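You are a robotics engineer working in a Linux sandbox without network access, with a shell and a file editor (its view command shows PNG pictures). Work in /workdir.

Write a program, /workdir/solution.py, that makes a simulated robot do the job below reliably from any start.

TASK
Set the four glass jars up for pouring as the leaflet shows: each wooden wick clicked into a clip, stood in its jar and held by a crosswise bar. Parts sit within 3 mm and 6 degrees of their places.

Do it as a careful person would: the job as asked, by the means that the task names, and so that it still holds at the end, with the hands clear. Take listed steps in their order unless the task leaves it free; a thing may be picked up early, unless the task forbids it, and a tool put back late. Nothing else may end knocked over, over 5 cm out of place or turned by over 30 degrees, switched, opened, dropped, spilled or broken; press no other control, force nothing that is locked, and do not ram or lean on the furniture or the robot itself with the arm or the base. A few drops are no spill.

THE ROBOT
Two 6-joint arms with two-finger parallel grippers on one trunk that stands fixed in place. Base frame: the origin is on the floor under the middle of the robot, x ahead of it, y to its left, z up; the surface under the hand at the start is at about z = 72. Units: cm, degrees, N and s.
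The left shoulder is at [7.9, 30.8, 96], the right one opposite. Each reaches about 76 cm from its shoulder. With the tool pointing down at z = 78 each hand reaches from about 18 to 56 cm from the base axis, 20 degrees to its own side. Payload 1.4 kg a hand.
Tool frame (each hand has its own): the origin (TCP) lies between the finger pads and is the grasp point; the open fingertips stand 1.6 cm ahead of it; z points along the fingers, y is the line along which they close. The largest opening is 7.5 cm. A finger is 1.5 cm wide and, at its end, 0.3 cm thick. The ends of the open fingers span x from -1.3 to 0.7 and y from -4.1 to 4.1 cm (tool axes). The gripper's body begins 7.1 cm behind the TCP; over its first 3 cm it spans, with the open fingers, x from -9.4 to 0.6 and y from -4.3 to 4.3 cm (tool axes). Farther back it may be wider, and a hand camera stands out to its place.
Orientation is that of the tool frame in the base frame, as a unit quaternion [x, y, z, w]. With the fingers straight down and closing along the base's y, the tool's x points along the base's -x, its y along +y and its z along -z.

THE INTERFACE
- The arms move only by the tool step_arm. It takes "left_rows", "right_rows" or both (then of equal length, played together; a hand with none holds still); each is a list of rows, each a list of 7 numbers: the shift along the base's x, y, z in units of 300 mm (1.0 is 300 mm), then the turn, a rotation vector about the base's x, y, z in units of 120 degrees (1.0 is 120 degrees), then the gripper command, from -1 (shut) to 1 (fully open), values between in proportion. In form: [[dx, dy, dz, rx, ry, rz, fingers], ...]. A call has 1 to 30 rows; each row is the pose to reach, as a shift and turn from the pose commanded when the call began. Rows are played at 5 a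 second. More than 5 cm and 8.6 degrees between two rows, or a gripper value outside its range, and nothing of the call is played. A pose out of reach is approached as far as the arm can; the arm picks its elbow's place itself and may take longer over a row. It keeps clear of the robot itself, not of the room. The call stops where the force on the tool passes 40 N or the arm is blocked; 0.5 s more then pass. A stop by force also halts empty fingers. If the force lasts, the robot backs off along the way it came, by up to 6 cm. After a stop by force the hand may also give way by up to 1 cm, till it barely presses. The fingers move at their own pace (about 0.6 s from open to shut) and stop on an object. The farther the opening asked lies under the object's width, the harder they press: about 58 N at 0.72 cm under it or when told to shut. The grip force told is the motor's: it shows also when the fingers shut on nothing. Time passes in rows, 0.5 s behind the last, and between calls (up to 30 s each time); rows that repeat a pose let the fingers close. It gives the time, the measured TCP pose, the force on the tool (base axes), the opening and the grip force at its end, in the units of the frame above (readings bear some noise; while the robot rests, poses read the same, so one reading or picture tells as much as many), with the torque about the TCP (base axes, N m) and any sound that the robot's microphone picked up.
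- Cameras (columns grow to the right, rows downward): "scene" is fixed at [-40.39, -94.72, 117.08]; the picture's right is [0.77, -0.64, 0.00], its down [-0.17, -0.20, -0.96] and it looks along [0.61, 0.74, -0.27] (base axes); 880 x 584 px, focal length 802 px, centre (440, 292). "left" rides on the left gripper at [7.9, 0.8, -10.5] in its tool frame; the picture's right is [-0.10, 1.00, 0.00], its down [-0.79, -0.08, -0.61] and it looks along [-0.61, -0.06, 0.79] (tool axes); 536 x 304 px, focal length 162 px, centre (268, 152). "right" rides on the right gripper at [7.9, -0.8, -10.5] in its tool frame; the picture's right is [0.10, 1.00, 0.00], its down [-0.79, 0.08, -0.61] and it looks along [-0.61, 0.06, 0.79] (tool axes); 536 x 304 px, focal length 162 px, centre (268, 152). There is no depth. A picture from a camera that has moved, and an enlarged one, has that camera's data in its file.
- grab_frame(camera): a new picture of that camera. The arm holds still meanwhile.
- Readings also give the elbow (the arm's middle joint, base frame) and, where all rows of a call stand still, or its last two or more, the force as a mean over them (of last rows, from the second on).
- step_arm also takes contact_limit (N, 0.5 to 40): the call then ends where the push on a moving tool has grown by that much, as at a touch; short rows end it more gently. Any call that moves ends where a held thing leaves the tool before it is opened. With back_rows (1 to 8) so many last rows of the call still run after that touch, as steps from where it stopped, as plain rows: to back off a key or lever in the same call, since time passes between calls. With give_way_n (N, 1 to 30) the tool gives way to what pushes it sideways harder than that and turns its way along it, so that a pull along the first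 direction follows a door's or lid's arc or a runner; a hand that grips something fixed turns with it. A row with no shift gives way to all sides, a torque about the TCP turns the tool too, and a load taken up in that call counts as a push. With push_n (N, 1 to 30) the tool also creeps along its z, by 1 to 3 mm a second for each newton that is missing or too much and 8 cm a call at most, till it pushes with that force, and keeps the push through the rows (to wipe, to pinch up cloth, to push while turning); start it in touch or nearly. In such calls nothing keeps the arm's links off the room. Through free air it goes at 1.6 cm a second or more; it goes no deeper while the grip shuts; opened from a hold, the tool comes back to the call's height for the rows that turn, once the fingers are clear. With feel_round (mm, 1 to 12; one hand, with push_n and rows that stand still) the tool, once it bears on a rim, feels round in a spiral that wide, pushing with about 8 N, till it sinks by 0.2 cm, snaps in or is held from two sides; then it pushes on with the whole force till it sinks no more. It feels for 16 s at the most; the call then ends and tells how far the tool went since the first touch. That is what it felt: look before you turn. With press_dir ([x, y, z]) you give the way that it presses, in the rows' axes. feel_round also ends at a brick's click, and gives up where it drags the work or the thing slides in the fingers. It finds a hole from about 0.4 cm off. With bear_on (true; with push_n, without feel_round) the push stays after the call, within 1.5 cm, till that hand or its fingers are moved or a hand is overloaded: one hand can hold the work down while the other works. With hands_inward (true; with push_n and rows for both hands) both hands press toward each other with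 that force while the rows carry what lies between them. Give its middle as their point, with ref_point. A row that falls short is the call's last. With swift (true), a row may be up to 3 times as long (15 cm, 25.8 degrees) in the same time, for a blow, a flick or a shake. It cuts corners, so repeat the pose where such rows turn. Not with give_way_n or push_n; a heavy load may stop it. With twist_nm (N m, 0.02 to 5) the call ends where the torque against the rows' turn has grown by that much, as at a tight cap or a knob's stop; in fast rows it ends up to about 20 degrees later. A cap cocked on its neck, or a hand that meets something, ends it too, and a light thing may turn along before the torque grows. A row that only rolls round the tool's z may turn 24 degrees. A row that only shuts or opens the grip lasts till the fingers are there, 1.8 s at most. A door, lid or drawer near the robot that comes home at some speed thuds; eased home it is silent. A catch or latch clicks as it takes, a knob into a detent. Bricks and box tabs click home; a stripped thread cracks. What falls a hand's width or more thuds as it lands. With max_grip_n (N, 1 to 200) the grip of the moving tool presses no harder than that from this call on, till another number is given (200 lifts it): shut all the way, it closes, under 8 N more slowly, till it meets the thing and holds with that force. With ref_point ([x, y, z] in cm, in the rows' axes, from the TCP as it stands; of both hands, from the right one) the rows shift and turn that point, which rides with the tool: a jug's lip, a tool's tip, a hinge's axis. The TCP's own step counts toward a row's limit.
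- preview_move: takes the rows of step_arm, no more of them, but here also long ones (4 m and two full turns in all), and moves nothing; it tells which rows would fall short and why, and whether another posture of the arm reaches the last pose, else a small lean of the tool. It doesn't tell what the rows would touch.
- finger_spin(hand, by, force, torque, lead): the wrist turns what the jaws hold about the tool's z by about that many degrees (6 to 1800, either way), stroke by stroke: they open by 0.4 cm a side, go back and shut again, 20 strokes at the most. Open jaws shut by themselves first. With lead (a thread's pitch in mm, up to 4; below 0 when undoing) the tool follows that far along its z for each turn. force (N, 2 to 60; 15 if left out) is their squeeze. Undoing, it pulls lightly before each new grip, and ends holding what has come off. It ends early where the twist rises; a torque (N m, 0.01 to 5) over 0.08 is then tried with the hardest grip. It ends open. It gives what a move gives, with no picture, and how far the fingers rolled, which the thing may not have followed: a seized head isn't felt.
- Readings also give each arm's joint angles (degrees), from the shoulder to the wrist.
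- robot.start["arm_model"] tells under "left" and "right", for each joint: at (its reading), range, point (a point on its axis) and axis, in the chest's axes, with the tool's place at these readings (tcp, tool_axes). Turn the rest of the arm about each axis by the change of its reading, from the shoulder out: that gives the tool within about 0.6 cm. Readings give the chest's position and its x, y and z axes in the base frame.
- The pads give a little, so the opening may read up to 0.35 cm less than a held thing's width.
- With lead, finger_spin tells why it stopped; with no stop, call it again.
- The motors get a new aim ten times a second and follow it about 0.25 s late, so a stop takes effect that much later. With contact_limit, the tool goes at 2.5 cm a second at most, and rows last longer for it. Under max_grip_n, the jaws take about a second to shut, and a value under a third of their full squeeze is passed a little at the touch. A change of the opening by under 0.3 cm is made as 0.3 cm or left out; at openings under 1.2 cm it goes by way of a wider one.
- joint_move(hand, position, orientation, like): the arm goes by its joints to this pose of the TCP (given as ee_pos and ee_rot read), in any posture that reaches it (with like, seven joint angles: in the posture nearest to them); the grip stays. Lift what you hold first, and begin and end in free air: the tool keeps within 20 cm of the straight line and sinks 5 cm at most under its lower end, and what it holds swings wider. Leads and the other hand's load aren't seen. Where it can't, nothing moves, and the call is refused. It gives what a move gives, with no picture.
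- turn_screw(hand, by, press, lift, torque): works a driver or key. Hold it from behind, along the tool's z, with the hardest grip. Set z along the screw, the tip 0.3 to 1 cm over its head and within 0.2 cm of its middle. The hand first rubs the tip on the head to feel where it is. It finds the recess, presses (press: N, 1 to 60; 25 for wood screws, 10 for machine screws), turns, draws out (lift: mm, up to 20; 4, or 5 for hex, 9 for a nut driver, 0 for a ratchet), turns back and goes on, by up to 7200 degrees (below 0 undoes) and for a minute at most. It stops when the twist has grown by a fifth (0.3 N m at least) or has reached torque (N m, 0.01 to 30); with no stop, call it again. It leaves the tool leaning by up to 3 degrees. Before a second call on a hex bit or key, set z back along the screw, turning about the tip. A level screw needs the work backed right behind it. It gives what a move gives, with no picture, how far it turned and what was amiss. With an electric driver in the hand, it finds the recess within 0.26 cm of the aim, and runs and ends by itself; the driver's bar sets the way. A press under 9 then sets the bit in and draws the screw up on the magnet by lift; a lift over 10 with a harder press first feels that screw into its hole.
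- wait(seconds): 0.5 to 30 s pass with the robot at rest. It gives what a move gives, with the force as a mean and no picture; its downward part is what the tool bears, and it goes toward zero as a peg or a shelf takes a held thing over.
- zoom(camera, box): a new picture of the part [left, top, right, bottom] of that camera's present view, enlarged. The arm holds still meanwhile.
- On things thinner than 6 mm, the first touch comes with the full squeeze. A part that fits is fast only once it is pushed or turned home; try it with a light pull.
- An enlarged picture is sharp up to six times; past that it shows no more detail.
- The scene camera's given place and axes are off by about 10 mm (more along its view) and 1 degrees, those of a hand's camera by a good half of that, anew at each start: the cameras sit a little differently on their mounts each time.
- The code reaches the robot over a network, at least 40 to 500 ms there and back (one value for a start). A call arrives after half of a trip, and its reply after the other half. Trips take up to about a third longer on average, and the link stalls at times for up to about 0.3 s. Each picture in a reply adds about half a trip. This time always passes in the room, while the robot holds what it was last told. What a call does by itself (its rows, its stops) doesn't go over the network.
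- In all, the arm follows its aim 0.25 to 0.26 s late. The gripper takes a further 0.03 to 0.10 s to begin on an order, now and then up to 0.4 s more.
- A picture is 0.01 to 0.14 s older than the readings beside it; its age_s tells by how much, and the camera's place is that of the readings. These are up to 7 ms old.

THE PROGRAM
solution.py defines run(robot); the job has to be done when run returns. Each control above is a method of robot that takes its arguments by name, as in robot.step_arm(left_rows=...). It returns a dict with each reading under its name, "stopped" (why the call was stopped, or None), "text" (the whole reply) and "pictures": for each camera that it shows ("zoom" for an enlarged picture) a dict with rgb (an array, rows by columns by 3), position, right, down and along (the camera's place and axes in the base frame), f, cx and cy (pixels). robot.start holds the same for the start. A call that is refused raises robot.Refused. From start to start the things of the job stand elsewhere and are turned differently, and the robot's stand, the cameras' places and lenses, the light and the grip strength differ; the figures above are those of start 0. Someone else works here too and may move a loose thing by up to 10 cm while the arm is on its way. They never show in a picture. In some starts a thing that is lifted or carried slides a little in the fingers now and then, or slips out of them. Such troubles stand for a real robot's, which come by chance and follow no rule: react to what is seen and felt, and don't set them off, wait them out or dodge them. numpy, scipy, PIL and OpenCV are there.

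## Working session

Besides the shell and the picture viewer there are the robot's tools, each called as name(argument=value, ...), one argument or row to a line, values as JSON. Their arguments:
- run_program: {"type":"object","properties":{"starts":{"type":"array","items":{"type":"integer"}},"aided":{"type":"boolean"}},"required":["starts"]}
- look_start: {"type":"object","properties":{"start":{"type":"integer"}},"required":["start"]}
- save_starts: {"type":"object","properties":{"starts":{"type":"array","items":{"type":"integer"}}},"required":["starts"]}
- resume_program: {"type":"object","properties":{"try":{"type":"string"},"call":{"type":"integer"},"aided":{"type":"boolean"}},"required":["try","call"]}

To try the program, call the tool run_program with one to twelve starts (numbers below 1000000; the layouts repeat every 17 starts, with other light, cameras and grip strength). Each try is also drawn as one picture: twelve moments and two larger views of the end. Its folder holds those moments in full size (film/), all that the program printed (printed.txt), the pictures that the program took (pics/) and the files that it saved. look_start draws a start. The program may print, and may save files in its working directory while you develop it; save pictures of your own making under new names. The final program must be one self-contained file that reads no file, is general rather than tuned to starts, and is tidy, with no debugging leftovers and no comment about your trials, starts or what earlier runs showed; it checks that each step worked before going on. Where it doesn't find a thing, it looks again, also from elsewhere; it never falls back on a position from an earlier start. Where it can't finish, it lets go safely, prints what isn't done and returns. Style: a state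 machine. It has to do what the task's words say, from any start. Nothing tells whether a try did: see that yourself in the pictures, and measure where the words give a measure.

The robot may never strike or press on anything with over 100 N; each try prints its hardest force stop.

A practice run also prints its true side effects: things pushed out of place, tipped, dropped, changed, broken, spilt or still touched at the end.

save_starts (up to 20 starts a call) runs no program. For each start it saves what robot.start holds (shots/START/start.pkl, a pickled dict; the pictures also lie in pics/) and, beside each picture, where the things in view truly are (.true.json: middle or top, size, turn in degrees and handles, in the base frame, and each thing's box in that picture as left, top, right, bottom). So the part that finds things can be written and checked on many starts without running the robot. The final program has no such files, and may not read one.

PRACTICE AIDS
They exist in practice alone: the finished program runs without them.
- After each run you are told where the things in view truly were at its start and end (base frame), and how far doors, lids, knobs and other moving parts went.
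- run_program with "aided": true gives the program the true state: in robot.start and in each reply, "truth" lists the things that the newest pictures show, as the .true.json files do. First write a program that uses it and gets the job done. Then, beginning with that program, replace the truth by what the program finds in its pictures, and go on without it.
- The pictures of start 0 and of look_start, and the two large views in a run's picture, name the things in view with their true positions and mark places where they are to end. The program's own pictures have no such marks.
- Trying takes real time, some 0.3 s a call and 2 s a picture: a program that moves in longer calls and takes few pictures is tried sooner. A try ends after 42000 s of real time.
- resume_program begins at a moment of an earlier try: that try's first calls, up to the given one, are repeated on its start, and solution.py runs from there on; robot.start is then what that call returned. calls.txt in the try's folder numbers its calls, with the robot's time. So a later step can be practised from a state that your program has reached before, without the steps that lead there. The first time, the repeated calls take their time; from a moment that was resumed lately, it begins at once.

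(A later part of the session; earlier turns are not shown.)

```bash
cd /workdir && cat src/scene.py src/sight.py
```

```text
@dataclass(eq=False)
class Thing:
    kind: Kind
    place: np.ndarray
    pocket: int = None                          # the pocket at which it has been put
    done: bool = False                          # it was seen to sit there as it should
    tried: list = field(default_factory=list)   # the grasps with which something went wrong

    @property
    def corners(self):
        return apply(self.place, self.kind.shape.corners)

    @property
    def middle(self):
        return apply(self.place, self.kind.bulk[3] / 2 * Z)

    @property
    def fallen(self):
        return tilt(self.place) > 45


def distances(points, place, bulk):
    """How far points lie from a box with rounded upright edges."""
    length, width, rounding, height = bulk
    local = apply(inverse(place), points)
    beside = np.linalg.norm(np.maximum(np.abs(local[..., :2]) - (length, width), 0), axis=-1) - rounding
    return np.hypot(np.maximum(beside, 0), np.maximum(np.abs(local[..., 2] - height / 2) - height / 2, 0))


def hull_points(kind):
    """Points all round a thing, in its own frame; the first twelve are its footprint."""
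    length, width, rounding, height = kind.bulk
    ring = circle(0, 0, 0, 1, 12)[0]
    ring = ring * rounding + np.clip(ring * 1.5, -1, 1) * (length, width, 0)
    return np.vstack([ring + z * Z for z in np.linspace(0, height, 2 + int(height / 2.5))])


class Scene:
    """What is known of the things on the table."""

    def __init__(self):
        self.kit, self.jig = None, None
        self.things, self.lost, self.blocked = [], [], []

    def missing(self, kind):
        """How many things of a kind are not known to lie anywhere."""
        if kind is STALK:
            return min(self.missing(WICK), self.missing(CLIP))
        return 4 - sum(thing.kind is kind or thing.kind is STALK and kind in (WICK, CLIP) for thing in self.things)

    def enter(self, kind, place):
        """A thing is seen at this pose. Gives it as it is known, or None if another thing takes up that room."""
        new = Thing(kind, place)
        for thing in self.things + self.lost:
            if distances(new.middle, thing.place, thing.kind.bulk) < 0.5:
                if thing.kind is kind:
                    new = thing
                    break
                if thing in self.things and (thing.kind is not JAR or thing.pocket is None):
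                    return None
        if not new.done:
            new.place, new.pocket = place, self.pocket_at(place[:3, 3])
        if new not in self.things:
            self.things.append(new)
        self.lost = [thing for thing in self.lost if thing is not new]
        return new

    def loose(self, kind):
        return [thing for thing in self.things if thing.kind is kind and not thing.done]

    def at_pocket(self, kind, pocket):
        return next((thing for thing in self.things if thing.kind is kind and thing.pocket == pocket), None)

    def seated(self, kind, pocket):
        return any(thing.kind is kind and thing.pocket == pocket and thing.done for thing in self.things)

    def ready_clips(self):
        return [clip for clip in self.loose(CLIP) if tilt(clip.place) < 4 and len(clip.tried) < 2]

    def racked(self, thing):
        return thing.kind is WICK and distances(apply(thing.place, Z), self.kit.place, KIT.bulk) == 0

    def seat(self, kind, pocket):
        """Where a thing belongs in a pocket: crosswise to the jig."""
        return self.jig.place @ upright(Jig.POCKETS[pocket], 0, Jig.FLOOR + kind.seat, 90)

    def pocket_at(self, point):
        """The pocket that a point lies over, or None."""
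        return next((k for k in range(4) if apart(self.seat(JAR, k), pose(None, point)) < Jar.RADIUS), None)

    def floor(self, kind, point):
        """The height at which a thing stands at a point."""
        pocket = self.pocket_at(point)
        if pocket is not None:
            return self.seat(STALK if kind is CLIP else kind, pocket)[2, 3]
        return TABLE + Jig.TOP if self.beside_jig(point) == 0 else self.ground(point)

    def homes(self, kind):
        """The places off the table where a thing that is missed may yet stand."""
        if kind is WICK:
            return [self.kit.place @ shift(0, y, MAT) for y in Kit.SLOTS]
        return [self.seat(kind, k) for k in range(4) if kind is not CLIP and not self.at_pocket(kind, k)]

    def inset(self, points):
        """How far inside the mat's rim points lie."""
        x, y, _ = apply(inverse(self.kit.place), points).T
        return np.minimum(np.minimum(x - Kit.NEAR, Kit.FAR - x), Kit.SIDE - np.abs(y))

    def ground(self, points):
        return TABLE + MAT * (self.inset(points) > 0)

    def beside_jig(self, point):
        """How far a point lies beside the jig."""
        return float(distances(np.r_[point[:2], TABLE], self.jig.place, JIG.bulk))

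    def base_near(self, point):
        """The jig or the mat, whichever lies nearer."""
        return self.kit if -self.inset(point) < self.beside_jig(point) else self.jig

    def move_base(self, base, place):
        """The jig or the mat has been moved, with all that stands on it."""
        change = place @ inverse(base.place)
        for thing in self.things:
            if thing.pocket is not None if base is self.jig else self.inset(thing.middle) > 0:
                thing.place = change @ thing.place
        base.place = place

    def clearance(self, points, skip=()):
        """How near points come to what stands on the table, or to the leaflet behind the rack."""
        boxes = [(thing.place, thing.kind.bulk) for thing in self.things + [self.kit, self.jig] if thing not in skip]
        boxes.append((self.kit.place @ pose(turn(Y, 15), (6, 9, 0)), (2, 24, 0, 34)))
        return min(distances(points, place, bulk).min() for place, bulk in boxes)


class Planner:
    """Weighs the ways to take and to put a thing: which hand, turned how, leaning how far."""
    RELAY = 3.0

    def __init__(self, scene, hands):
        self.scene, self.hands = scene, hands

    def effort(self, hand, place, opening, rise, skip):
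        """The cost of working at this pose of the tool and coming down to it by rise."""
        points = apply(place, hand_points(opening))
        if hand.stretch(place) > 54 or np.min(points[:, 2] - self.scene.ground(points)) < 0:
            return math.inf
        room = min(self.scene.clearance(points + z * Z, skip) for z in (0, rise / 2, rise))
        if room < 0.15:
            return math.inf
        cost = hand.strain(raised(place, rise)) + 2 * max(1.2 - room, 0) ** 2
        return cost if math.isinf(cost) else (cost + hand.strain(place)) / 2

    def grasps(self, hand, thing):
        """(cost, grasp) for each way to take a thing."""
        kind, options = thing.kind, []
        for grasp in kind.grasps:
            place = thing.place @ grasp.tool
            limit = 50 if kind is JAR and not thing.fallen else 125
            if thing.fallen == (grasp.release is not None) and place[2, 2] < -0.5 and hand.aside(place) < limit:
                options.append((grasp.cost + self.effort(hand, place, grasp.opening, kind.hover, [thing]), grasp))
        return sorted((option for option in options if option[0] < math.inf), key=lambda option: option[0])

    def putting(self, hand, kind, grasp, target, rise, skip):
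        """(cost, target as turned) for the best way to put a thing there."""
        options = [(math.inf, target)]
        for yaw in kind.turns:
            place = target @ pose(turn(Z, yaw)) @ (np.eye(4) if grasp.release is None else grasp.release)
            aside = hand.aside(place @ grasp.tool)
            if aside < (70 if kind is JAR and grasp.release is None else 125):
                effort = self.effort(hand, place @ grasp.tool, grasp.width + 1, rise, skip)
                options.append((effort + (aside / 200) ** 2, place))
        return min(options, key=lambda option: option[0])

    def seating(self, hand, thing, grasp, pocket):
        """(cost, seat as turned) for putting a thing in its place at a pocket."""
        kind = STALK if thing.kind is WICK else thing.kind
        if kind is CLIP or grasp.release is not None:
            return math.inf, None
        skip = [thing] + [other for other in self.scene.things if other.pocket == pocket]
        return self.putting(hand, kind, grasp, self.scene.seat(kind, pocket), kind.entry + 1.5, skip)

    def clicking(self, hand, wick, grasp, clips):
        """(cost, pose of the clip as turned, clip) for the best clip to click a wick into."""
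        options = [(math.inf, None, None)]
        for clip in clips:
            cost, place = self.putting(hand, WICK, grasp, clip.place, 3.0, [wick, clip])
            cost += len(clip.tried) + hand.aside(place @ grasp.tool) / 120 + apart(place, self.scene.jig.place) / 20
            options.append((cost, place, clip))
        return min(options, key=lambda option: option[0])

    def righting(self, hand, thing, grasp):
        """The cost of setting a fallen thing up again by this grasp, where there is room."""
        x, y, _ = apply(self.scene.kit.place, (-12, 0, 0))
        places = [upright(x, y, TABLE + MAT, yaw) for yaw in range(0, 180, 30)]
        return min(self.putting(hand, thing.kind, grasp, place, 2.5, self.scene.things)[0] for place in places)

    def fetching(self, things, pocket):
        """(cost, hand, thing, grasp) for the best way to get one of the things on its way to a pocket."""
        choice = (math.inf, None, None, None)
        for thing in things:
            extra = len(thing.tried) + apart(thing.place, self.scene.seat(JAR, pocket)) / 25
            for hand in self.hands:
                for cost, grasp in self.grasps(hand, thing):
                    cost += extra + 2 * thing.tried.count(grasp)
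                    if cost < choice[0] and thing.fallen:
                        cost += self.righting(hand, thing, grasp)
                    elif cost < choice[0] and thing.kind is WICK:
                        cost += self.clicking(hand, thing, grasp, self.scene.ready_clips())[0]
                    if cost < choice[0]:
                        cost += min(self.seating(hand, thing, grasp, pocket)[0], self.RELAY)
                    if cost < choice[0]:
                        choice = (cost, hand, thing, grasp)
        return choice

    def spots(self, thing):
        """(cost, pose) of free and level places for a thing: on the mat, or on the table to its left."""
        scene, ring = self.scene, hull_points(thing.kind)[:12]
        least = {BAR: 1.2, JAR: 1.5}.get(thing.kind, 0.9)
        for x, y in np.mgrid[Kit.NEAR:-4:1.5, -8:33:1.5].reshape(2, -1).T:
            for yaw in (0,) if thing.kind is JAR else range(0, 180, 30):
                place = scene.kit.place @ upright(x, y, 0, yaw)
                place[2, 3] = scene.ground(place[:3, 3])
                points = apply(place, ring)
                inset, front = scene.inset(points), apply(inverse(scene.kit.place), points)[:, 0].min()
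                level = inset.min() > (1.8 if thing.kind is CLIP else 0.5) or (inset.max() < -0.9 and thing.kind is not CLIP and front > Kit.NEAR - 1.5)
                if level and all(apart(place, other) > 2.5 for other in scene.blocked):
                    room = scene.clearance(np.vstack([points, place[:3, 3]]), [thing])
                    if room > least:
                        yield 0.5 * max(least + 1.5 - room, 0) + 0.3 * (inset.min() < 0), place

    def onward(self, hand, thing, spot, pocket):
        """The cost of a hand's next step with a thing that has been set down on a spot."""
        stand_in = Thing(thing.kind, spot)
        if thing.kind is CLIP:
            return min(self.clicking(hand, None, grasp, [stand_in])[0] + grasp.cost for grasp in WICK.grasps[1:5])
        options = self.grasps(hand, stand_in)[:3]
        return min([cost + min(self.seating(hand, stand_in, grasp, pocket)[0], 8) for cost, grasp in options] + [50])

    def relaying(self, hand, thing, grasp, pocket):
        """(cost, pose) for the best place to set a thing down so that its next step is easy."""
        kind = thing.kind
        goal = self.scene.kit.place if kind is CLIP else self.scene.seat(JAR, pocket)
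        nearest = min(self.hands, key=lambda other: np.linalg.norm(goal[:3, 3] - other.shoulder))
        other = next(other for other in self.hands if other is not hand)
        taker = nearest if kind is CLIP or grasp.release is not None else other
        takes = [g.tool for g in (WICK if kind is CLIP else kind).grasps if g.release is None and g.cost < 0.3]
        release = np.eye(4) if grasp.release is None else grasp.release

        def guess(spot):
            turns = (spot[1] @ pose(turn(Z, yaw)) @ release @ grasp.tool for yaw in kind.turns)
            stretches = min(map(hand.stretch, turns)), min(taker.stretch(spot[1] @ take) for take in takes)
            return spot[0] + sum(max(stretch - 47, 0) ** 2 / 10 for stretch in stretches)

        choice = (math.inf, None)
        for rank, (cost, spot) in enumerate(sorted(self.spots(thing), key=guess)):
            if rank > 15 and choice[0] < self.RELAY or rank > 150 and choice[0] < 50:
                break
            effort, place = self.putting(hand, kind, grasp, spot, 2.5, [thing])
            if cost + effort < choice[0]:
                cost += effort + self.onward(taker, thing, spot, pocket)
                choice = min(choice, (cost, place), key=lambda option: option[0])
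        return choice


class Sight:
    """Finds the things with the hands' cameras and keeps the scene and the hands' poses true."""
    GOOD = 0.52
    THREADED = Threaded()

    def __init__(self, scene):
        self.scene = scene

    def look(self, hand, points=None, margin=1.0, hide=()):
        """A picture without the hand's load."""
        load = [apply(hand.carried, hand.load.kind.shape.corners)] if hand.load else []
        return hand.look(points, margin, load + list(hide))

    def shape_of(self, kind, place):
        """What shows of a thing at this pose."""
        scene = self.scene
        if kind is JIG:
            return Jig([thing.pocket for thing in scene.things if thing.kind is JAR and thing.pocket is not None])
        if kind is JAR and distances(apply(place, Z), scene.jig.place, JIG.bulk) == 0:
            return Jig.JAR
        if kind is STALK and any(thing.kind is BAR and apart(thing.place, place) < 1 for thing in scene.things):
            return self.THREADED
        return kind.shape

    def discover(self, hand, kind, guess, half):
        """Search widely for the jig or the mat. Gives its pose, or None."""
        view, shape = self.look(hand), self.shape_of(kind, guess)
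        yaws = range(-48, 49, 4) if kind is JIG else range(-24, 25, 4)
        fits = candidates(view, shape, guess, (3, 3, 1.5, 4, 4, 5), half, yaws, 14, 0.7)
        for fit in fits if kind is KIT else ():
            grid = np.mgrid[Kit.NEAR + 1:-2:1.0, 1 - Kit.SIDE:Kit.SIDE:1.0, MAT:1].reshape(3, -1).T
            pixels = view.project(apply(fit.place, grid))
            tones = sample(view.tone, pixels[view.shows(pixels)])
            fit.score *= min(1.0, 0.35 + np.sum(tones[:, 2] > tones[:, 0]) / max(len(tones), 100))
        fit = best(fits)
        show('discover', view, (shape, fit.place))  #D
        note('discover', kind.name, fit.score, fit.count, pz(fit.place), np.sort([f.score for f in fits])[-4:])  #D
        return hand.level(fit.place, TABLE) if fit.score > 0.58 and tilt(fit.place) < 9 else None

    def anchor(self, hand, base, half=0.0):
        """Mend the hand's pose by the jig or the mat. False if too little of it is seen."""
        bars = [thing.corners for thing in self.scene.things if thing.kind is BAR and thing.pocket is not None]
        view, shape = self.look(hand, base.corners, 1.5, bars), self.shape_of(base.kind, base.place)
        fit = locate(view, shape, base.place, base.kind.spread, half, (-4, 0, 4))
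        if fit.score < 0.62:
            fit = best([fit] + candidates(view, shape, base.place, base.kind.spread, 3.5, (-6, -3, 0, 3, 6), 8, 0.4))
        place = base.place @ inverse(fit.place) @ hand.place
        show('anchor', view, (shape, fit.place))  #D
        note('anchor', hand.side, base.kind.name, fit.score, fit.count, deg(gap(hand.place, place)), 'fix', deg(np.r_[hand.offset, hand.twist]))  #D
        if fit.score < self.GOOD or np.linalg.norm(gap(hand.place, place) / np.repeat([5, 0.16], 3)) > 1:
            return False
        hand.mend(place)
        return True

    def tie(self, hand, other):
        """The hand knows the mat and the other hand the jig: make the two agree by a picture of the jig."""
        scene, view = self.scene, self.look(hand)
        fit = locate(view, JIG.shape, scene.jig.place, JIG.spread, 3.5, (-6, -3, 0, 3, 6))
        show('tie', view, (JIG.shape, fit.place)); note('tie', fit.score, deg(gap(scene.jig.place, fit.place)))  #D
        if fit.score > 0.6:
            place = upright(*fit.place[:2, 3], TABLE, heading(fit.place))
            between = moved(place, gap(place, scene.jig.place) / 2)
            for who, base, change in ((other, scene.jig, between @ inverse(scene.jig.place)),
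                                      (hand, scene.kit, between @ inverse(place))):
                who.mend(change @ who.place)
                scene.move_base(base, change @ base.place)

    def rest(self, view, kind, fit):
        """Try whether a thing that fits badly lies in another way: flat, leaning or on its side."""
        x, y, _ = middle = apply(fit.place, kind.shape.middle)
        flat = upright(x, y, max(self.scene.floor(kind, middle) - MAT / 2, TABLE + MAT / 2), heading(fit.place))
        least = max(fit.score + 0.06, 0.62)
        rests = [np.eye(4)] * (tilt(fit.place) > 4) + [*kind.slants, *(kind.falls if kind is BAR else ())]
        for rest in rests if fit.score < 0.7 else ():
            other = best(candidates(view, kind.shape, flat @ rest, kind.spread, 1.2, (-8, 0, 8, 172, 180, 188), 4))
            if other.score > least:
                fit, least = other, other.score
        return fit

    def flatten(self, view, kind, shape, fit):
        """A small thing's tilt and distance show poorly: have it stand flat if that fits as well."""
        height = self.scene.floor(kind, fit.place[:3, 3])
        if kind is JAR or tilt(fit.place) > (18 if kind is BAR else 8) or abs(fit.place[2, 3] - height) > 0.6:
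            return fit
        flat = upright(*fit.place[:2, 3], height, heading(fit.place))
        level = track([view], shape, flat, (1, 1, 0.02, 0.5, 0.5, 5), (4, 2, 2), fit.place)
        note('  flatten', fit.score, level.score, pz(fit.place), pz(level.place))  #D
        return level if level.score > fit.score - 0.05 else fit

    def find(self, hand, thing, half=0.4, least=GOOD):
        """See a thing again, within half of where it was. False if it is not there."""
        kind, view = thing.kind, self.look(hand, thing.corners, 0.5 + half)
        shape = self.shape_of(kind, thing.place)
        fit = locate(view, shape, thing.place, kind.spread, half, (0,) if kind is JAR else (-5, 0, 5))
        fit = self.flatten(view, kind, shape, self.rest(view, kind, fit) if half > 1 else fit)
        show('find ' + kind.name, view, (shape, fit.place))  #D
        note('find', kind.name, fit.score, fit.count, deg(gap(thing.place, fit.place)), 'at', pz(fit.place))  #D
        if fit.score > least:
            thing.place = fit.place
        return fit.score > least

    def see_load(self, hand):
        """See how the load sits in the fingers. False if it is not seen there."""
        kind, square = hand.load.kind, hand.squared()
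        view = hand.look(apply(hand.carried, kind.shape.corners), 1.2)
        shape = self.shape_of(kind, hand.carried)
        spread = (0.15, 0.1, 0.15, 0.7, 1.0, 0.7) if kind in (WICK, STALK) else (0.4, 0.15, 0.4, 1.5, 3, 1.5)
        fit = track([view], shape, hand.place @ square, spread, (10, 6, 3, 2), hand.carried, hand.place)
        if fit.score < 0.62:
            slides = [shift(x, 0, z) for x in (-0.5, 0, 0.5) for z in (-0.5, 0, 0.5, 1)]
            slides += [pose(turn(Y, angle)) for angle in (-12, -8, -4, 4, 8, 12)]
            other = best([track([view], shape, hand.place @ slide @ square, spread, (10, 6, 3, 2), None, hand.place)
                          for slide in slides])
            fit = other if other.score > fit.score + 0.04 else fit
        show('load', view, (shape, fit.place))  #D
        note('load', kind.name, fit.score, fit.count, deg(gap(hand.carried, fit.place)), 'in hand', deg(gap(inverse(hand.grasp.tool), inverse(hand.place) @ fit.place)), 'width', hand.width)  #D
        if fit.score > 0.45:
            hand.held = inverse(hand.place) @ fit.place
        return fit.score > 0.45

    def clip_on(self, hand):
        """How well a clip is seen on the foot of the held wick."""
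        view = hand.look(apply(hand.carried, CLIP.shape.corners), 1.0)
        fit = best([track([view], CLIP.shape, hand.carried @ shift(x, 0, z), (0.2, 0.2, 0.2, 2, 2, 2), (8, 4, 2))
                    for x in (-0.25, 0, 0.25) for z in (-0.3, 0, 0.2)])
        show('clip on', view, (CLIP.shape, fit.place)); note('clip on', hand.load.kind.name, fit.score, deg(gap(hand.carried, fit.place)))  #D
        return fit.score

    def survey(self, hand, centre):
        """(picture, middle, half size) for each quarter of the table round a point, and for the whole."""
        parts = [(centre + (x, y, 0), (7, 10)) for x in (-6, 6) for y in (-9, 9)] + [(centre, (14, 20))]
        shots = [(self.look(hand, middle + rectangle(-x, x, -y, y, 0), 2.8), middle, (x, y))
                 for middle, (x, y) in parts]
        for shot in shots:  #D
            show('survey', shot[0])  #D
        note('survey centre', centre)  #D
        return shots

    def spot(self, shots, kind, rest):
        """Fits of things of one kind that lie in one way; rest is their pose on the ground."""
        rough, fits, views, shape = [], [], [shot[0] for shot in shots], kind.shape
        yaws = range(0, 180 if tilt(rest) < 45 else 360, kind.step)
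        for view, middle, half in shots:
            guess = upright(*middle[:2], TABLE + MAT / 2, 0) @ rest
            cell = 1.2 * max(shape.cell, 1.2 / float(view.scale(apply(guess, shape.middle))))
            rough += sweep(view, shape, guess, half, yaws, cell, 8)
        for start in sorted(rough, key=lambda fit: -fit.score)[:24]:
            middle, corners = apply(start.place, shape.middle), apply(start.place, shape.corners)
            if any(np.linalg.norm(middle - apply(f.place, shape.middle)) < 2 and f.score > 0.68 for f in fits):
                continue
            view = max(views, key=lambda v: v.shows(v.project(corners)).mean() + v.f / 1e4)
            fit = track([view], shape, start.place, kind.spread, (7, 4, 2))
            fit = polish(view, shape, fit, start.place, kind.spread)
            if fit.score > 0.4:
                fits.append(self.flatten(view, kind, shape, self.rest(view, kind, fit)))
        return sorted((fit for fit in fits if fit.score > 0.56), key=lambda fit: -fit.score)

    def scan(self, hand, centre, kinds):
        """Enter all things of these kinds that lie round a point."""
        scene, shots = self.scene, self.survey(hand, centre)
        for kind in kinds:
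            seen = []
            for rest in [np.eye(4), *kind.falls]:
                for fit in self.spot(shots, kind, rest):
                    middle = Thing(kind, fit.place).middle
                    if len(seen) < 4 and all(distances(middle, thing.place, kind.bulk) > 0.5 for thing in seen):
                        seen += filter(None, [scene.enter(kind, fit.place)])
                        note('scan', kind.name, fit.score, pz(fit.place))  #D
                if scene.missing(kind) <= 0:
                    break
            unseen = sorted(set(scene.loose(kind)) - set(seen), key=lambda t: np.linalg.norm(t.middle - centre))
            for thing in unseen[:max(-scene.missing(kind), 0)]:
                scene.things.remove(thing)
            show('scan', shots[4][0], *[(kind.shape, t.place) for t in seen])  #D

    def visit_homes(self, hand, centre, kind):
        """Look for a missing thing in the rack or at the pockets near a point."""
        for place in self.scene.homes(kind):
            thing = Thing(kind, place)
            if self.scene.missing(kind) > 0 and apart(place, pose(None, centre)) < 14:
                if self.find(hand, thing, 1.2, 0.62):
                    self.scene.enter(kind, thing.place)
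```

```bash
cd /workdir && sed -n 1,290p src/job.py
```

```text
class Worker:
    """The moves and looks of which the steps are made, by the hand and for the thing that are now at work."""

    def __init__(self, robot):
        self.left, self.right = self.hands = Hand(robot, "left"), Hand(robot, "right")
        self.scene = Scene()
        self.sight, self.planner = Sight(self.scene), Planner(self.scene, self.hands)
        self.hand, self.thing, self.grasp = self.left, None, None
        self.clue = None    # a point near which something has gone missing

    def park(self, hand):
        place = pose(tool_axes(), (28, 1.08 * hand.shoulder[1], TABLE + 26))
        if apart(hand.place, place) > 8:
            self.cross(hand, place, None)

    def travel(self, goal, opening=None):
        """Go to a pose once the other hand is out of the way."""
        self.park(self.right if self.hand is self.left else self.left)
        self.cross(self.hand, goal, opening)

    def cross(self, hand, goal, opening):
        """Go to a pose over whatever stands between, with room for the arm to sag on its way."""
        start, points = hand.place, hand_points(max(hand.width, opening or 0))
        sag = 0.4 if hand.load and hand.load.kind is JAR else 1.4
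        if hand.load:
            points = np.vstack([points, apply(hand.held, hull_points(hand.load.kind))])
        for height in min(start[2, 3], goal[2, 3]) + np.arange(0, 24, 1.5):
            ways = [raised(end, max(height - end[2, 3], 0)) for end in (start, goal)]
            step = gap(*ways)
            shares = np.linspace(0, 1, 4 + int(apart(*ways) / 1.5 + np.linalg.norm(step[3:]) / 0.15))[1:-1]
            cloud = np.vstack([apply(moved(ways[0], step * share), points) for share in shares])
            if self.scene.clearance(np.vstack([cloud, cloud - sag * Z])) > 1 and cloud[:, 2].min() > TABLE + 3:
                break
        note('travel', hand.side, pz(goal @ pose(DOWN)), 'height', height, 'q', np.degrees(hand.solve(goal)[0]).round())  #D
        goals = [way for way, end in zip(ways, (start, goal)) if way[2, 3] > end[2, 3] + 0.3]
        hand.go(*goals, goal, speed=14 if hand.load else 24, opening=opening)

    def overlook(self, centre, distance=34.0, hands=None):
        """Bring a camera over a point: that of the hand with a load, or else the handiest."""
        options = []
        for hand in [self.hand] if self.hand.load else hands or self.hands:
            for yaw in (0, hand.bearing(pose(None, centre))):
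                for lean in (0, 10, 20, 30):
                    axes = tool_axes(yaw, lean)
                    place = pose(axes, centre - axes @ (distance * unit((-0.25, 0, 1)) + hand.mount[:3, 3]))
                    options.append((hand.strain(place) + lean / 15 + abs(yaw) / 60, hand, place))
        cost, hand, place = min(options, key=lambda option: option[0])
        if math.isinf(cost):
            raise Trouble("no hand can look there")
        self.hand = hand
        self.travel(place, None if hand.load else Arm.FULL)

    def step_aside(self, place):
        """Go beside a pose over the jig, from where a wick's face shows."""
        along = self.scene.jig.place[:3, 0]
        self.travel(pose(None, 5.5 * along * np.sign(along @ (self.hand.shoulder - place[:3, 3])) + 1.5 * Z) @ place)
        self.anchor(self.scene.jig, 2.5)

    def anchor(self, base, half=0.0):
        if not self.sight.anchor(self.hand, base, half):
            raise Astray(base)

    def see(self, thing, half=0.4):
        if not self.sight.find(self.hand, thing, half):
            self.scene.things.remove(thing)
            self.lose(thing)
            raise Trouble(f"a {thing.kind.name} is not where it was")

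    def lose(self, thing):
        thing.pocket, thing.done, self.clue = None, False, np.r_[thing.middle[:2], TABLE]
        self.scene.lost.append(thing)

    def holds(self):
        """Whether the load is still in the hand. The opening tells that of all but a wick."""
        hand = self.hand
        return abs(hand.width - hand.grasp.width) < 0.5 and (self.sight.see_load(hand) or hand.grasp.width > 0.6)

    def see_load(self):
        if not self.holds():
            raise Trouble(f"the {self.thing.kind.name} is not seen in the hand")

    def foot(self):
        return self.hand.held[:3, 3]

    def steer(self, point, target, within, measure, landing=False, rounds=4):
        """Look and trim in turn, till a point of the tool is over the target."""
        for attempt in range(rounds + 1):
            measure()
            error = np.linalg.norm(self.hand.miss(point(), target(), landing))
            note('steer', error, self.hand.miss(point(), target(), landing))  #D
            if error < within * (1 + 0.2 * attempt) or attempt == rounds:
                return
            self.hand.trim(point(), target(), 0.8 * within, landing)

    def settle(self, seat, within, measure):
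        """Land the load on its seat, and again till it stands close enough. False if it does not go down."""
        hand = self.hand
        for attempt in range(5):
            self.steer(self.foot, lambda: seat[:3, 3], 0.7 * within, measure, True, 2)
            hand.land(self.foot(), seat[2, 3])
            measure()
            self.see_load()
            note('landed', deg(gap(seat, hand.carried)), hand.force)  #D
            if hand.carried[2, 3] > seat[2, 3] + 0.5:
                return False
            hand.ground(seat[2, 3])
            note('grounded', gap(seat, hand.carried)[:2])  #D
            if apart(seat, hand.carried) < within * (1 + 0.15 * attempt) or attempt == 4:
                return True
            hand.go(hand.bringing(raised(seat, 0.45)), speed=3, free=False)

    def plug(self, seat, lip, measure):
        """Lower the load onto a seat that guides it from the height of its lip on. False if it does not go down."""
        hand = self.hand
        self.steer(self.foot, lambda: apply(seat, (lip - 0.1) * Z), 0.07, measure, True)
        hand.land(self.foot(), seat[2, 3] + lip - 0.4, 1.0)
        note('entered', deg(gap(seat, hand.carried)))  #D
        hand.go(hand.bringing(raised(seat, -0.25)), speed=2.5, free=False)
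        measure()
        self.see_load()
        note('seated', deg(gap(seat, hand.carried)), hand.force)  #D
        return hand.carried[2, 3] < seat[2, 3] + 0.4

    def take(self):
        """Shut the fingers on the thing, which then lies square between them."""
        hand, thing = self.hand, self.thing
        note('grasp error', deg(gap(thing.place @ self.grasp.tool, hand.place)))  #D
        hand.grasp, hand.held = self.grasp, inverse(hand.place) @ thing.place
        hand.grip(0, 6, max_grip_n=thing.kind.force)
        if abs(hand.width - self.grasp.width) > 0.5:
            raise Trouble(f"the fingers did not shut on the {thing.kind.name}")
        hand.held, hand.load, thing.pocket = hand.squared(), thing, None
        self.scene.things.remove(thing)

    def let_go(self):
        hand, thing, grasp = self.hand, self.thing, self.hand.grasp
        hand.relax()
        hand.grip(min(grasp.opening, max(grasp.width + 1.2, 2.4)), 5)
        thing.place, hand.load = hand.carried, None
        self.scene.things.append(thing)
        if grasp.release is not None:
            thing.place = thing.place @ inverse(grasp.release)
            hand.go(hand.place @ shift(0, 0, -3), speed=5, free=False)
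        hand.go(raised(hand.place, thing.kind.hover), speed=7)

    def press(self):
        """Push the held wick down ever harder. True once it snaps."""
        hand, q = self.hand, self.hand.q
        for force in (8, 12, 16, 20, 24, 28):
            hand.bear(q, self.foot(), [force - 2, force, force])
            if snapped := "snap" in hand.heard:
                break
        note('pressed', force, snapped, hand.force, np.degrees(hand.q - q))  #D
        hand.bear(q, self.foot(), [0.6 * force, 0.3 * force, 0])
        snapped = snapped or "snap" in hand.heard
        hand.relax()
        return snapped

    def recast(self, kind):
        """The held wick has gained a clip, or has left it behind."""
        hand, scene, foot = self.hand, self.scene, self.hand.carried
        if kind is WICK:
            scene.enter(CLIP, upright(*foot[:2, 3], scene.floor(CLIP, foot[:3, 3]), heading(foot)))
        else:
            scene.things = [thing for thing in scene.things if thing.kind is not CLIP or apart(thing.place, foot) > 1.2]
        self.thing.kind, self.thing.tried = kind, []
        grasp = min(kind.grasps, key=lambda grasp: np.linalg.norm(gap(grasp.tool, hand.grasp.tool)))
        hand.grasp, hand.held = grasp, hand.held @ shift(0, 0, Clip.BASE if kind is WICK else -Clip.BASE)

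    def check(self, thing):
        """See whether a thing at a pocket stands as it should, and note that."""
        seat = self.scene.seat(thing.kind, thing.pocket)
        seen = self.sight.find(self.hand, thing, 0.6, 0.46)
        askew = 0 if thing.kind is JAR else wrap(heading(thing.place) - heading(seat), 180)
        level = abs(thing.place[2, 3] - seat[2, 3]) < 0.45 and tilt(thing.place) < 4
        thing.done = seen and level and apart(seat, thing.place) < 0.24 and abs(askew) < 4
        note('RESULT', thing.kind.name, thing.pocket, gap(seat, thing.place)[:3], tilt(thing.place), askew, thing.done)  #D
        return thing.done


class Job(Worker):
    """The state machine. Each state is a method that gives the next state."""
    STEPS = [(JAR, pocket) for pocket in (3, 2, 1, 0)] + [(kind, pocket) for kind in (STALK, BAR) for pocket in range(4)]
    PATIENCE = 16   # so many rounds are given to one step

    def __init__(self, robot):
        super().__init__(robot)
        self.refused = robot.Refused
        self.kind, self.pocket = self.STEPS[0]
        self.target, self.trouble, self.reviewed = None, None, False
        self.rounds, self.searches = Counter(), Counter()

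    def run(self):
        state = self.explore
        while state:
            note('==', state.__name__, DBG.clock)  #D
            try:
                state = state()
            except (Trouble, self.refused) as trouble:
                note('TROUBLE', str(trouble))  #D
                print(trouble)
                self.trouble, state = trouble, self.recover

    @property
    def step(self):
        return self.kind, self.pocket

    def explore(self):
        """Calibrate the cameras; find the jig with the left one and the mat with the right one."""
        scene, places = self.scene, []
        for hand, y, kind, guess in ((self.left, 30, JIG, upright(45, 18, TABLE, -90)),
                                     (self.right, -17, KIT, upright(50, -15, TABLE, 0))):
            calibrated, place = False, None
            for ahead, aside in ((0, 0), (5, -7), (-4, 6), (7, 5), (-4, -8)):
                hand.go(pose(tool_axes(), (33 + ahead, y + aside, TABLE + 28)), speed=24, opening=Arm.FULL)
                calibrated = calibrated or hand.calibrate()
                place = self.sight.discover(hand, kind, guess, (18, 22)) if calibrated else None
                if place is not None:
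                    break
            else:
                print(f"the {kind.name} is not found")
                return self.finish
            places.append(place)
        scene.jig, scene.kit = Thing(JIG, places[0]), Thing(KIT, places[1])
        scene.things += [Thing(WICK, place) for place in scene.homes(WICK)]
        centre = apply(scene.kit.place, Kit.MIDDLE)
        self.overlook(centre, hands=[self.right])
        self.anchor(scene.kit, 3)
        self.sight.tie(self.right, self.left)
        self.sight.scan(self.right, centre, (BAR, CLIP))
        return self.choose

    def choose(self):
        """Take the leaflet's next step that is not done yet, and the easiest thing for it."""
        scene = self.scene
        hopeless = [pocket for (_, pocket), rounds in self.rounds.items() if rounds > self.PATIENCE]
        todo = [step for step in self.STEPS if not scene.seated(*step) and step[1] not in hopeless]
        if not todo:
            return self.finish if self.reviewed else self.review
        self.kind, self.pocket = todo[0]
        self.rounds[self.step] += 1
        if self.kind is JAR and not self.searches[self.step]:
            return self.search
        amiss = [thing for thing in scene.things if thing.pocket == self.pocket and not thing.done]
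        wanted = [scene.loose(kind) for kind in ((STALK, WICK, CLIP) if self.kind is STALK else (self.kind,))]
        for things in [[max(amiss, key=lambda thing: thing.kind.seat)]] if amiss else wanted:
            cost, hand, self.thing, self.grasp = self.planner.fetching(things, self.pocket)
            if hand:
                self.hand = hand
                note('chosen', self.pocket, hand.side, self.thing.kind.name, cost, pz(self.thing.place), 'lean', tilt(self.grasp.tool @ pose(DOWN)))  #D
                return self.pull if scene.racked(self.thing) else self.fetch
        return self.search

    def search(self):
        """Look for things near a clue, or else where such things lie, each time from elsewhere."""
        scene, count = self.scene, self.searches[self.step]
        self.searches[self.step] += 1
        mat, jig = apply(scene.kit.place, Kit.MIDDLE), scene.jig.place[:3, 3] - 4 * X
        tray = apply(scene.jig.place, (-8, 0, 0)) + 22 * Y
        centres = [tray, tray, jig] if self.kind is JAR else [mat, (mat + jig) / 2, jig]
        centre = centres[count % 3] if self.clue is None else self.clue
        centre, self.clue = centre + turn(Z, 140 * count) @ X * min(count, 4), None
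        self.overlook(centre, 36 - 3 * (count % 4))
        self.anchor(scene.base_near(centre), 3)
        loads = [self.hand.load.kind] if self.hand.load else []
        kinds = [JAR] if self.kind is JAR else [kind for kind in (STALK, WICK) if scene.missing(kind) > len(loads)]
        for kind in kinds + [BAR] * (self.kind is BAR):
            self.sight.visit_homes(self.hand, centre, kind)
        self.sight.scan(self.hand, centre, kinds + [BAR, CLIP] * (self.kind is not JAR))
        return self.resume

    def resume(self):
        if self.clue is not None:
            return self.search
        return self.deliver if self.hand.load else self.choose

    def fetch(self):
        """Take a thing that stands free."""
        hand, thing, kind, scene = self.hand, self.thing, self.thing.kind, self.scene
        planned = thing.place

        def hover():
            return raised(thing.place @ self.grasp.tool, kind.hover)

        self.travel(hover(), self.grasp.opening)
        on_tray = kind is JAR and scene.beside_jig(thing.middle) > 3
        if not on_tray:
            self.sight.anchor(hand, scene.base_near(thing.middle), 2.5)
```

```bash
cd /workdir && sed -n 291,545p src/job.py; cat src/dbg.py; cat dm.py dz.py st.py
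```

```text
        self.see(thing, 2.5)
        if on_tray and tilt(thing.place) < 10:
            thing.place = hand.level(thing.place, TABLE + 0.4)
        if np.linalg.norm(gap(planned, thing.place) / np.repeat([2.2, 0.35], 3)) > 1:
            self.clue = np.r_[thing.middle[:2], TABLE]
            return self.resume
        if np.linalg.norm(gap(hand.place, hover()) / np.repeat([0.4, 0.04], 3)) > 1:
            hand.go(hover(), speed=10)
            self.see(thing, 0.8)
        hand.go(thing.place @ self.grasp.tool)
        self.steer(lambda: Z / 2, lambda: apply(thing.place @ self.grasp.tool, Z / 2), 0.15 if kind is STALK else 0.2,
                   lambda: self.see(thing))
        self.take()
        hand.go(raised(hand.place, 2.5), speed=5)
        return self.deliver

    def pull(self):
        """Draw a wick out of the rack, square to its slot."""
        hand, wick, kit = self.hand, self.thing, self.scene.kit
        goal, point = wick.place @ self.grasp.tool, apply(inverse(self.grasp.tool), 2 * Z)
        self.travel(raised(goal, WICK.hover), self.grasp.opening)
        self.anchor(kit, 2.5)
        hand.go(raised(goal, WICK.hover - 0.6), speed=8)
        self.anchor(kit)
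        hand.go(goal)
        self.anchor(kit)
        if np.linalg.norm(gap(hand.place, goal)[3:]) > math.radians(1.0):
            hand.go(goal)
        self.steer(lambda: point, lambda: apply(wick.place, 2 * Z), 0.1, lambda: self.anchor(kit))
        self.take()
        gripped = hand.q
        hand.go(raised(hand.place, 4.5), speed=4, free=False)
        if not self.sight.anchor(hand, kit) or hand.carried[2, 3] < wick.place[2, 3] + 2.8:
            hand.follow(np.linspace(hand.q, gripped, 9)[1:], free=False)
            hand.grip(self.grasp.opening)
            hand.load = None
            self.scene.things.append(wick)
            raise Trouble("the wick did not come out of the rack")
        return self.deliver

    def deliver(self):
        """See what is held and send it on: a wick to a clip, the rest to the pocket or to a spot for the other hand."""
        hand, thing, planner = self.hand, self.thing, self.planner
        if thing.kind in (WICK, STALK):
            self.sight.see_load(hand)
            kind = STALK if self.sight.clip_on(hand) > (0.42 if thing.kind is STALK else 0.6) else WICK
            if kind is not thing.kind:
                self.recast(kind)
        self.see_load()
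        patient = self.rounds[self.step] <= self.PATIENCE
        if thing.kind is WICK:
            return self.click if patient else self.abandon
        direct, self.target = math.inf, None
        ready = thing.kind is self.kind and (thing.kind is not BAR or self.scene.seated(STALK, self.pocket))
        if patient and ready and len(thing.tried) % 3 < 2:
            direct, self.target = planner.seating(hand, thing, hand.hold, self.pocket)
        note('seating', direct)  #D
        if direct < Planner.RELAY + 0.5:
            return self.install
        relay, spot = planner.relaying(hand, thing, hand.hold, self.pocket)
        note('relaying', relay)  #D
        if direct < relay + Planner.RELAY:
            return self.install
        if spot is None:
            raise Trouble(f"there is no place for the {thing.kind.name}")
        self.target = spot
        return self.set_down

    def click(self):
        """Push the wick into a clip till it snaps."""
        hand, scene = self.hand, self.scene
        cost, place, clip = self.planner.clicking(hand, self.thing, hand.hold, scene.ready_clips() or scene.loose(CLIP))
        if math.isinf(cost):
            self.rounds[self.step] += 1
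            return self.search
        clip.place = place

        def over(height):
            return hand.bringing(raised(upright(*clip.place[:3, 3], heading(clip.place)), Clip.BASE + height))

        def offset():
            return apply(inverse(clip.place), hand.carried[:3, 3])

        def along_slit():
            across, aim = clip.place[:2, 1], apply(clip.place, 0.35 * Z)
            return aim + np.r_[across * (across @ hand.miss(self.foot(), aim, True)), 0]

        self.travel(over(3.4))
        self.anchor(scene.base_near(clip.middle), 2.5)
        self.see(clip, 2.5)
        if tilt(clip.place) > 10:
            raise Trouble("the clip does not lie flat")
        self.see_load()
        for attempt in range(6):
            hand.go(over(1.9))
            self.steer(self.foot, lambda: clip.place[:3, 3], 0.12, lambda: self.see(clip))
            hand.go(over(0.85), speed=3, free=False)
            self.see(clip, 1.0)
            note('funnel', offset())  #D
            if abs(offset()[1]) > 0.2:
                continue
            self.steer(self.foot, along_slit, 0.09, lambda: self.see(clip, 1.0), True, 1)
            hand.land(self.foot(), clip.place[2, 3] + Clip.REST)
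            self.see(clip, 1.0)
            along, across, height = offset()
            note('slit', offset())  #D
            if height < 0.6:
                hand.ground(clip.place[2, 3] + Clip.REST)
                note('slit grounded', offset())  #D
                if abs(0.3 * along + 0.7 * offset()[0]) < 0.11 + 0.015 * attempt and abs(across) < 0.15:
                    if not self.press():
                        break
                    self.recast(STALK)
                    hand.go(raised(hand.place, 2.5), speed=5)
                    return self.deliver
        clip.tried.append(hand.grasp)
        raise Trouble("the wick did not click")

    def set_down(self):
        """Stand the load on a free spot."""
        hand, thing, base = self.hand, self.thing, self.scene.base_near(self.target[:3, 3])
        self.travel(hand.bringing(raised(self.target, 2.5)))
        self.anchor(base, 2.5)
        self.see_load()
        hand.go(hand.bringing(raised(self.target, 0.5)))
        if not self.settle(self.target, 0.7, lambda: self.anchor(base)):
            self.scene.blocked.append(self.target)
            raise Trouble(f"the {thing.kind.name} does not come down on the table")
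        self.let_go()
        self.see(thing, 1.2 if hand.grasp.release is None else 3.0)
        thing.tried = []
        return self.choose

    def install(self):
        """Put the load in its place at the pocket."""
        hand, thing, kind, jig, seat = self.hand, self.thing, self.thing.kind, self.scene.jig, self.target

        def over(height):
            return hand.bringing(raised(seat, height))

        def measure():
            self.anchor(jig)

        if kind is BAR:
            stalk = self.scene.at_pocket(STALK, self.pocket)
            self.step_aside(over(kind.entry + 1.5))
            if not self.check(stalk):
                raise Trouble("the wick does not stand ready for its bar")
        self.travel(over(kind.entry + 1.5))
        self.anchor(jig, 2.5)
        self.see_load()
        hand.go(over(kind.entry + 0.6))
        if kind is JAR:
            down = self.plug(seat, kind.entry, measure)
        elif kind is STALK:
            self.steer(self.foot, lambda: seat[:3, 3], 0.4, measure)
            hand.go(over(0.6))
            down = self.settle(seat, 0.11, measure)
        else:
            self.steer(self.foot, lambda: apply(stalk.place, Stalk.HEIGHT * Z), 0.13, measure)
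            hand.go(over(1.0), speed=3, free=False)
            down = self.plug(seat, Bar.SLAB, measure)
        if not down:
            raise Trouble(f"the {kind.name} does not go down to its place")
        thing.pocket = self.pocket
        self.let_go()
        return self.inspect

    def inspect(self):
        """See that the thing sits at its place, and that a bar holds its wick."""
        thing, scene = self.thing, self.scene
        if thing.kind is JAR:
            self.anchor(scene.jig)
        else:
            self.step_aside(self.hand.place)
        if not self.check(thing):
            raise Trouble(f"the {thing.kind.name} does not sit right")
        if thing.kind is BAR and not self.check(scene.at_pocket(STALK, self.pocket)):
            thing.done = False
            raise Trouble("the bar does not hold its wick")
        return self.choose

    def review(self):
        """Look the whole work over once more; what is amiss from two sides is done again."""
        scene = self.scene
        doubts = [thing for thing in scene.things if thing.done and thing.kind is not JAR]
        for x in (-8.2, 8.2):
            self.overlook(apply(scene.jig.place, (x, 0, 8)), 24)
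            self.anchor(scene.jig, 3)
            doubts = [thing for thing in doubts if not self.check(thing)]
            if not doubts:
                break
        for thing in scene.things:
            if thing.kind is BAR and not scene.seated(STALK, thing.pocket):
                thing.done = False
        self.reviewed = not doubts
        return self.choose

    def recover(self):
        """After trouble: see what the hand still holds, and get it clear."""
        hand, trouble = self.hand, self.trouble
        self.rounds[self.step] += 1
        if self.rounds[self.step] > self.PATIENCE + 8 or self.scene.jig is None:
            return self.finish
        if self.thing:
            self.thing.tried.append(self.grasp)
        hand.relax()
        if hand.load and not isinstance(trouble, Slip):
            hand.go(raised(hand.place, 4), speed=4, free=False)
            if self.holds():
                if self.rounds[self.step] > self.PATIENCE + 4:
                    return self.abandon
                return self.relocate if isinstance(trouble, Astray) else self.resume
        if hand.load:
            hand.load.place = hand.carried
            self.lose(hand.load)
            hand.load = None
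        hand.grip(min(max(hand.opening, hand.width + 1.2, 2.4), Arm.FULL))
        hand.go(raised(hand.place, max(TABLE + 15 - hand.place[2, 3], 1)), speed=7)
        return self.relocate if isinstance(trouble, Astray) else self.resume

    def relocate(self):
        """Look for the jig or the mat from farther off; it may have been moved."""
        base, count = self.trouble.base, self.rounds[self.step]
        centre = apply(base.place, Kit.MIDDLE if base.kind is KIT else (0, 0, 0))
        self.overlook(centre + turn(Z, 140 * count) @ X * 4)
        if not self.sight.anchor(self.hand, base, 3):
            place = self.sight.discover(self.hand, base.kind, base.place, (12, 12))
            if place is None:
                raise Astray(base)
            self.scene.move_base(base, place)
        return self.resume

    def abandon(self):
        """Lower the load onto what lies under it and let go."""
        hand, foot = self.hand, self.hand.carried[:3, 3]
        hand.go(raised(hand.place, self.scene.floor(self.thing.kind, foot) - foot[2]), speed=4, free=False)
        self.let_go()
        return self.choose

    def finish(self):
        """Get the hands clear and tell what is not done."""
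        for hand in self.hands if self.scene.jig else ():
            with suppress(Trouble, self.refused):
                self.park(hand)
        undone = [f"{kind.name} at pocket {pocket + 1}" for kind, pocket in self.STEPS if not self.scene.seated(kind, pocket)]
        print("not done: " + ", ".join(undone) if undone else "all four jars are set up")


def run(robot):
    robot = Spy(robot)  #D
    Job(robot).run()

import pickle
np.set_printoptions(precision=2,suppress=True,linewidth=200)
class DBG:
    n=0; calls=0; robot=None; f=None; clock=0
def deg(g): return np.r_[g[:3],np.degrees(g[3:])]
def pz(t): return np.r_[t[:3,3],np.degrees(np.cross(Z,t[:3,2])[:2]),heading(t)]
def note(*a):
    if DBG.f is None: DBG.f=open('dbg.txt','w')
    print('[%d c%d]'%(DBG.n,DBG.calls),*[round(float(x),2) if isinstance(x,(float,np.floating)) else x for x in a],file=DBG.f,flush=True)
def pack(view): return dict(rgb=view.rgb,eye=view.eye,f=view.f,centre=view.centre,hidden=view.hidden,told=view.told)
def show(name,view,*items,keep=True):
    DBG.n+=1; im=view.rgb[:,:,::-1].copy()
    for (shape,place),col in zip(items,[(0,255,0),(255,255,0),(0,255,255),(255,0,255)]*9):
        for u in traces(view,shape,place)[1]: cv2.circle(im,tuple(int(round(x*16)) for x in u),8,col,-1,cv2.LINE_AA,4)
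    cv2.putText(im,'%d %s'%(DBG.n,name),(4,298),0,0.5,(0,255,255),1)
    cv2.imwrite('d%03d.jpg'%DBG.n,im,[1,90])
    if keep:
        d=pack(view); d['rgb']=cv2.imencode('.png',view.rgb)[1]; d['hidden']=cv2.imencode('.png',view.hidden)[1]
        with open('views.pkl','ab') as f: pickle.dump((DBG.n,name,d,[(type(s).__name__,p) for s,p in items]),f)
class Spy:
    def __init__(s,robot): s.r=robot; s.start=robot.start; s.Refused=robot.Refused; s.calls=0; s.truth=robot.start.get('truth')
    def __getattr__(s,name):
        def call(**k):
            o=getattr(s.r,name)(**k); s.calls+=1; DBG.clock=o.get('clock',DBG.clock); DBG.calls=s.calls
            if o.get('truth'): s.truth=o['truth']
            odd=[l[:200] for l in o['text'].split('\n') if l.strip() and not l.startswith(('clock','left_','right_','chest','left joints','right joints'))]
            if o['stopped'] or (odd and name not in ('zoom','grab_frame')) or [l for l in odd if 'sound' in l or 'hear' in l]: note('REPLY',name,o['stopped'],odd,[k for k in o if not k.startswith(('clock','left_','right_','chest','text','stopped','pictures','truth'))])
            return o
        return call
import sys,glob,cv2,numpy as np
# dm.py run first last [cols] : montage of debug pictures
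d=glob.glob(f'/workdir/runs/{sys.argv[1]}*')[0]; ns=[]
for a in sys.argv[2].split(','):
    p=[int(x) for x in a.split('-')]; ns+=list(range(p[0],p[-1]+1))
cols=int(sys.argv[3]) if len(sys.argv)>3 else 3
ims=[cv2.imread(f'{d}/d{n:03d}.jpg') for n in ns]; ims=[cv2.resize(i,(536,304)) for i in ims if i is not None]
while len(ims)%cols: ims.append(np.zeros_like(ims[0]))
cv2.imwrite('/workdir/v/m.jpg',np.vstack([np.hstack(ims[i:i+cols]) for i in range(0,len(ims),cols)]),[1,90])
import sys
from dev import *
# dz.py run list cols k [raw] : enlarged raw debug views
V=views(sys.argv[1]); ns=[]
for a in sys.argv[2].split(','):
    p=[int(x) for x in a.split('-')]; ns+=list(range(p[0],p[-1]+1))
k=float(sys.argv[4]); crop=int(sys.argv[5]) if len(sys.argv)>5 else 0; ims=[]
for n in ns:
    v,name,it=V[n]; im=v.rgb[:,crop:536-crop,::-1]; im=np.clip(im*min(2,200/np.percentile(im,98)),0,255).astype(np.uint8)
    im=cv2.resize(im,None,fx=k,fy=k,interpolation=cv2.INTER_CUBIC); cv2.putText(im,'%d %s'%(n,name),(4,16),0,.5,(0,255,255)); ims.append(im)
tile(ims,int(sys.argv[3]))
import sys,glob,re,numpy as np
# st.py run : score statistics and troubles
S={}
for d in sorted(sum([glob.glob(f'/workdir/runs/{r}*') for r in sys.argv[1:]],[])):
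    try: L=open(d+'/dbg.txt').read().split('\n')
    except FileNotFoundError: continue
    state=''; tr=[]; n={}
    for i,l in enumerate(L):
        w=l.split()
        if len(w)<3: continue
        if w[2]=='==': state=w[3]; n[state]=n.get(state,0)+1
        if w[2]=='TROUBLE': tr.append(f'{i+1}{w[0]}] {state}: '+' '.join(w[3:])[:70])
        m=re.match(r'\[(\d+) c\d+\] (find|load|clip on|anchor \w+|scan|discover|calibrate) ([a-z ]+) ([\d.]+)',l)
        if m: S.setdefault((m[2].split()[0],m[3],state if m[2]=='find' else ''),[]).append((float(m[4]),d.split('start')[1]+':'+m[1]))
    print(d[14:],'search',n.get('search'),'set_down',n.get('set_down'),'calls',L[-2].split()[1]); [print('    ',t) for t in tr]
for k,v in sorted(S.items()):
    v.sort(); print(' '.join(k).ljust(32),len(v),'med %.2f'%v[len(v)//2][0],' '.join('%.2f@%s'%x for x in v[:5]))
```

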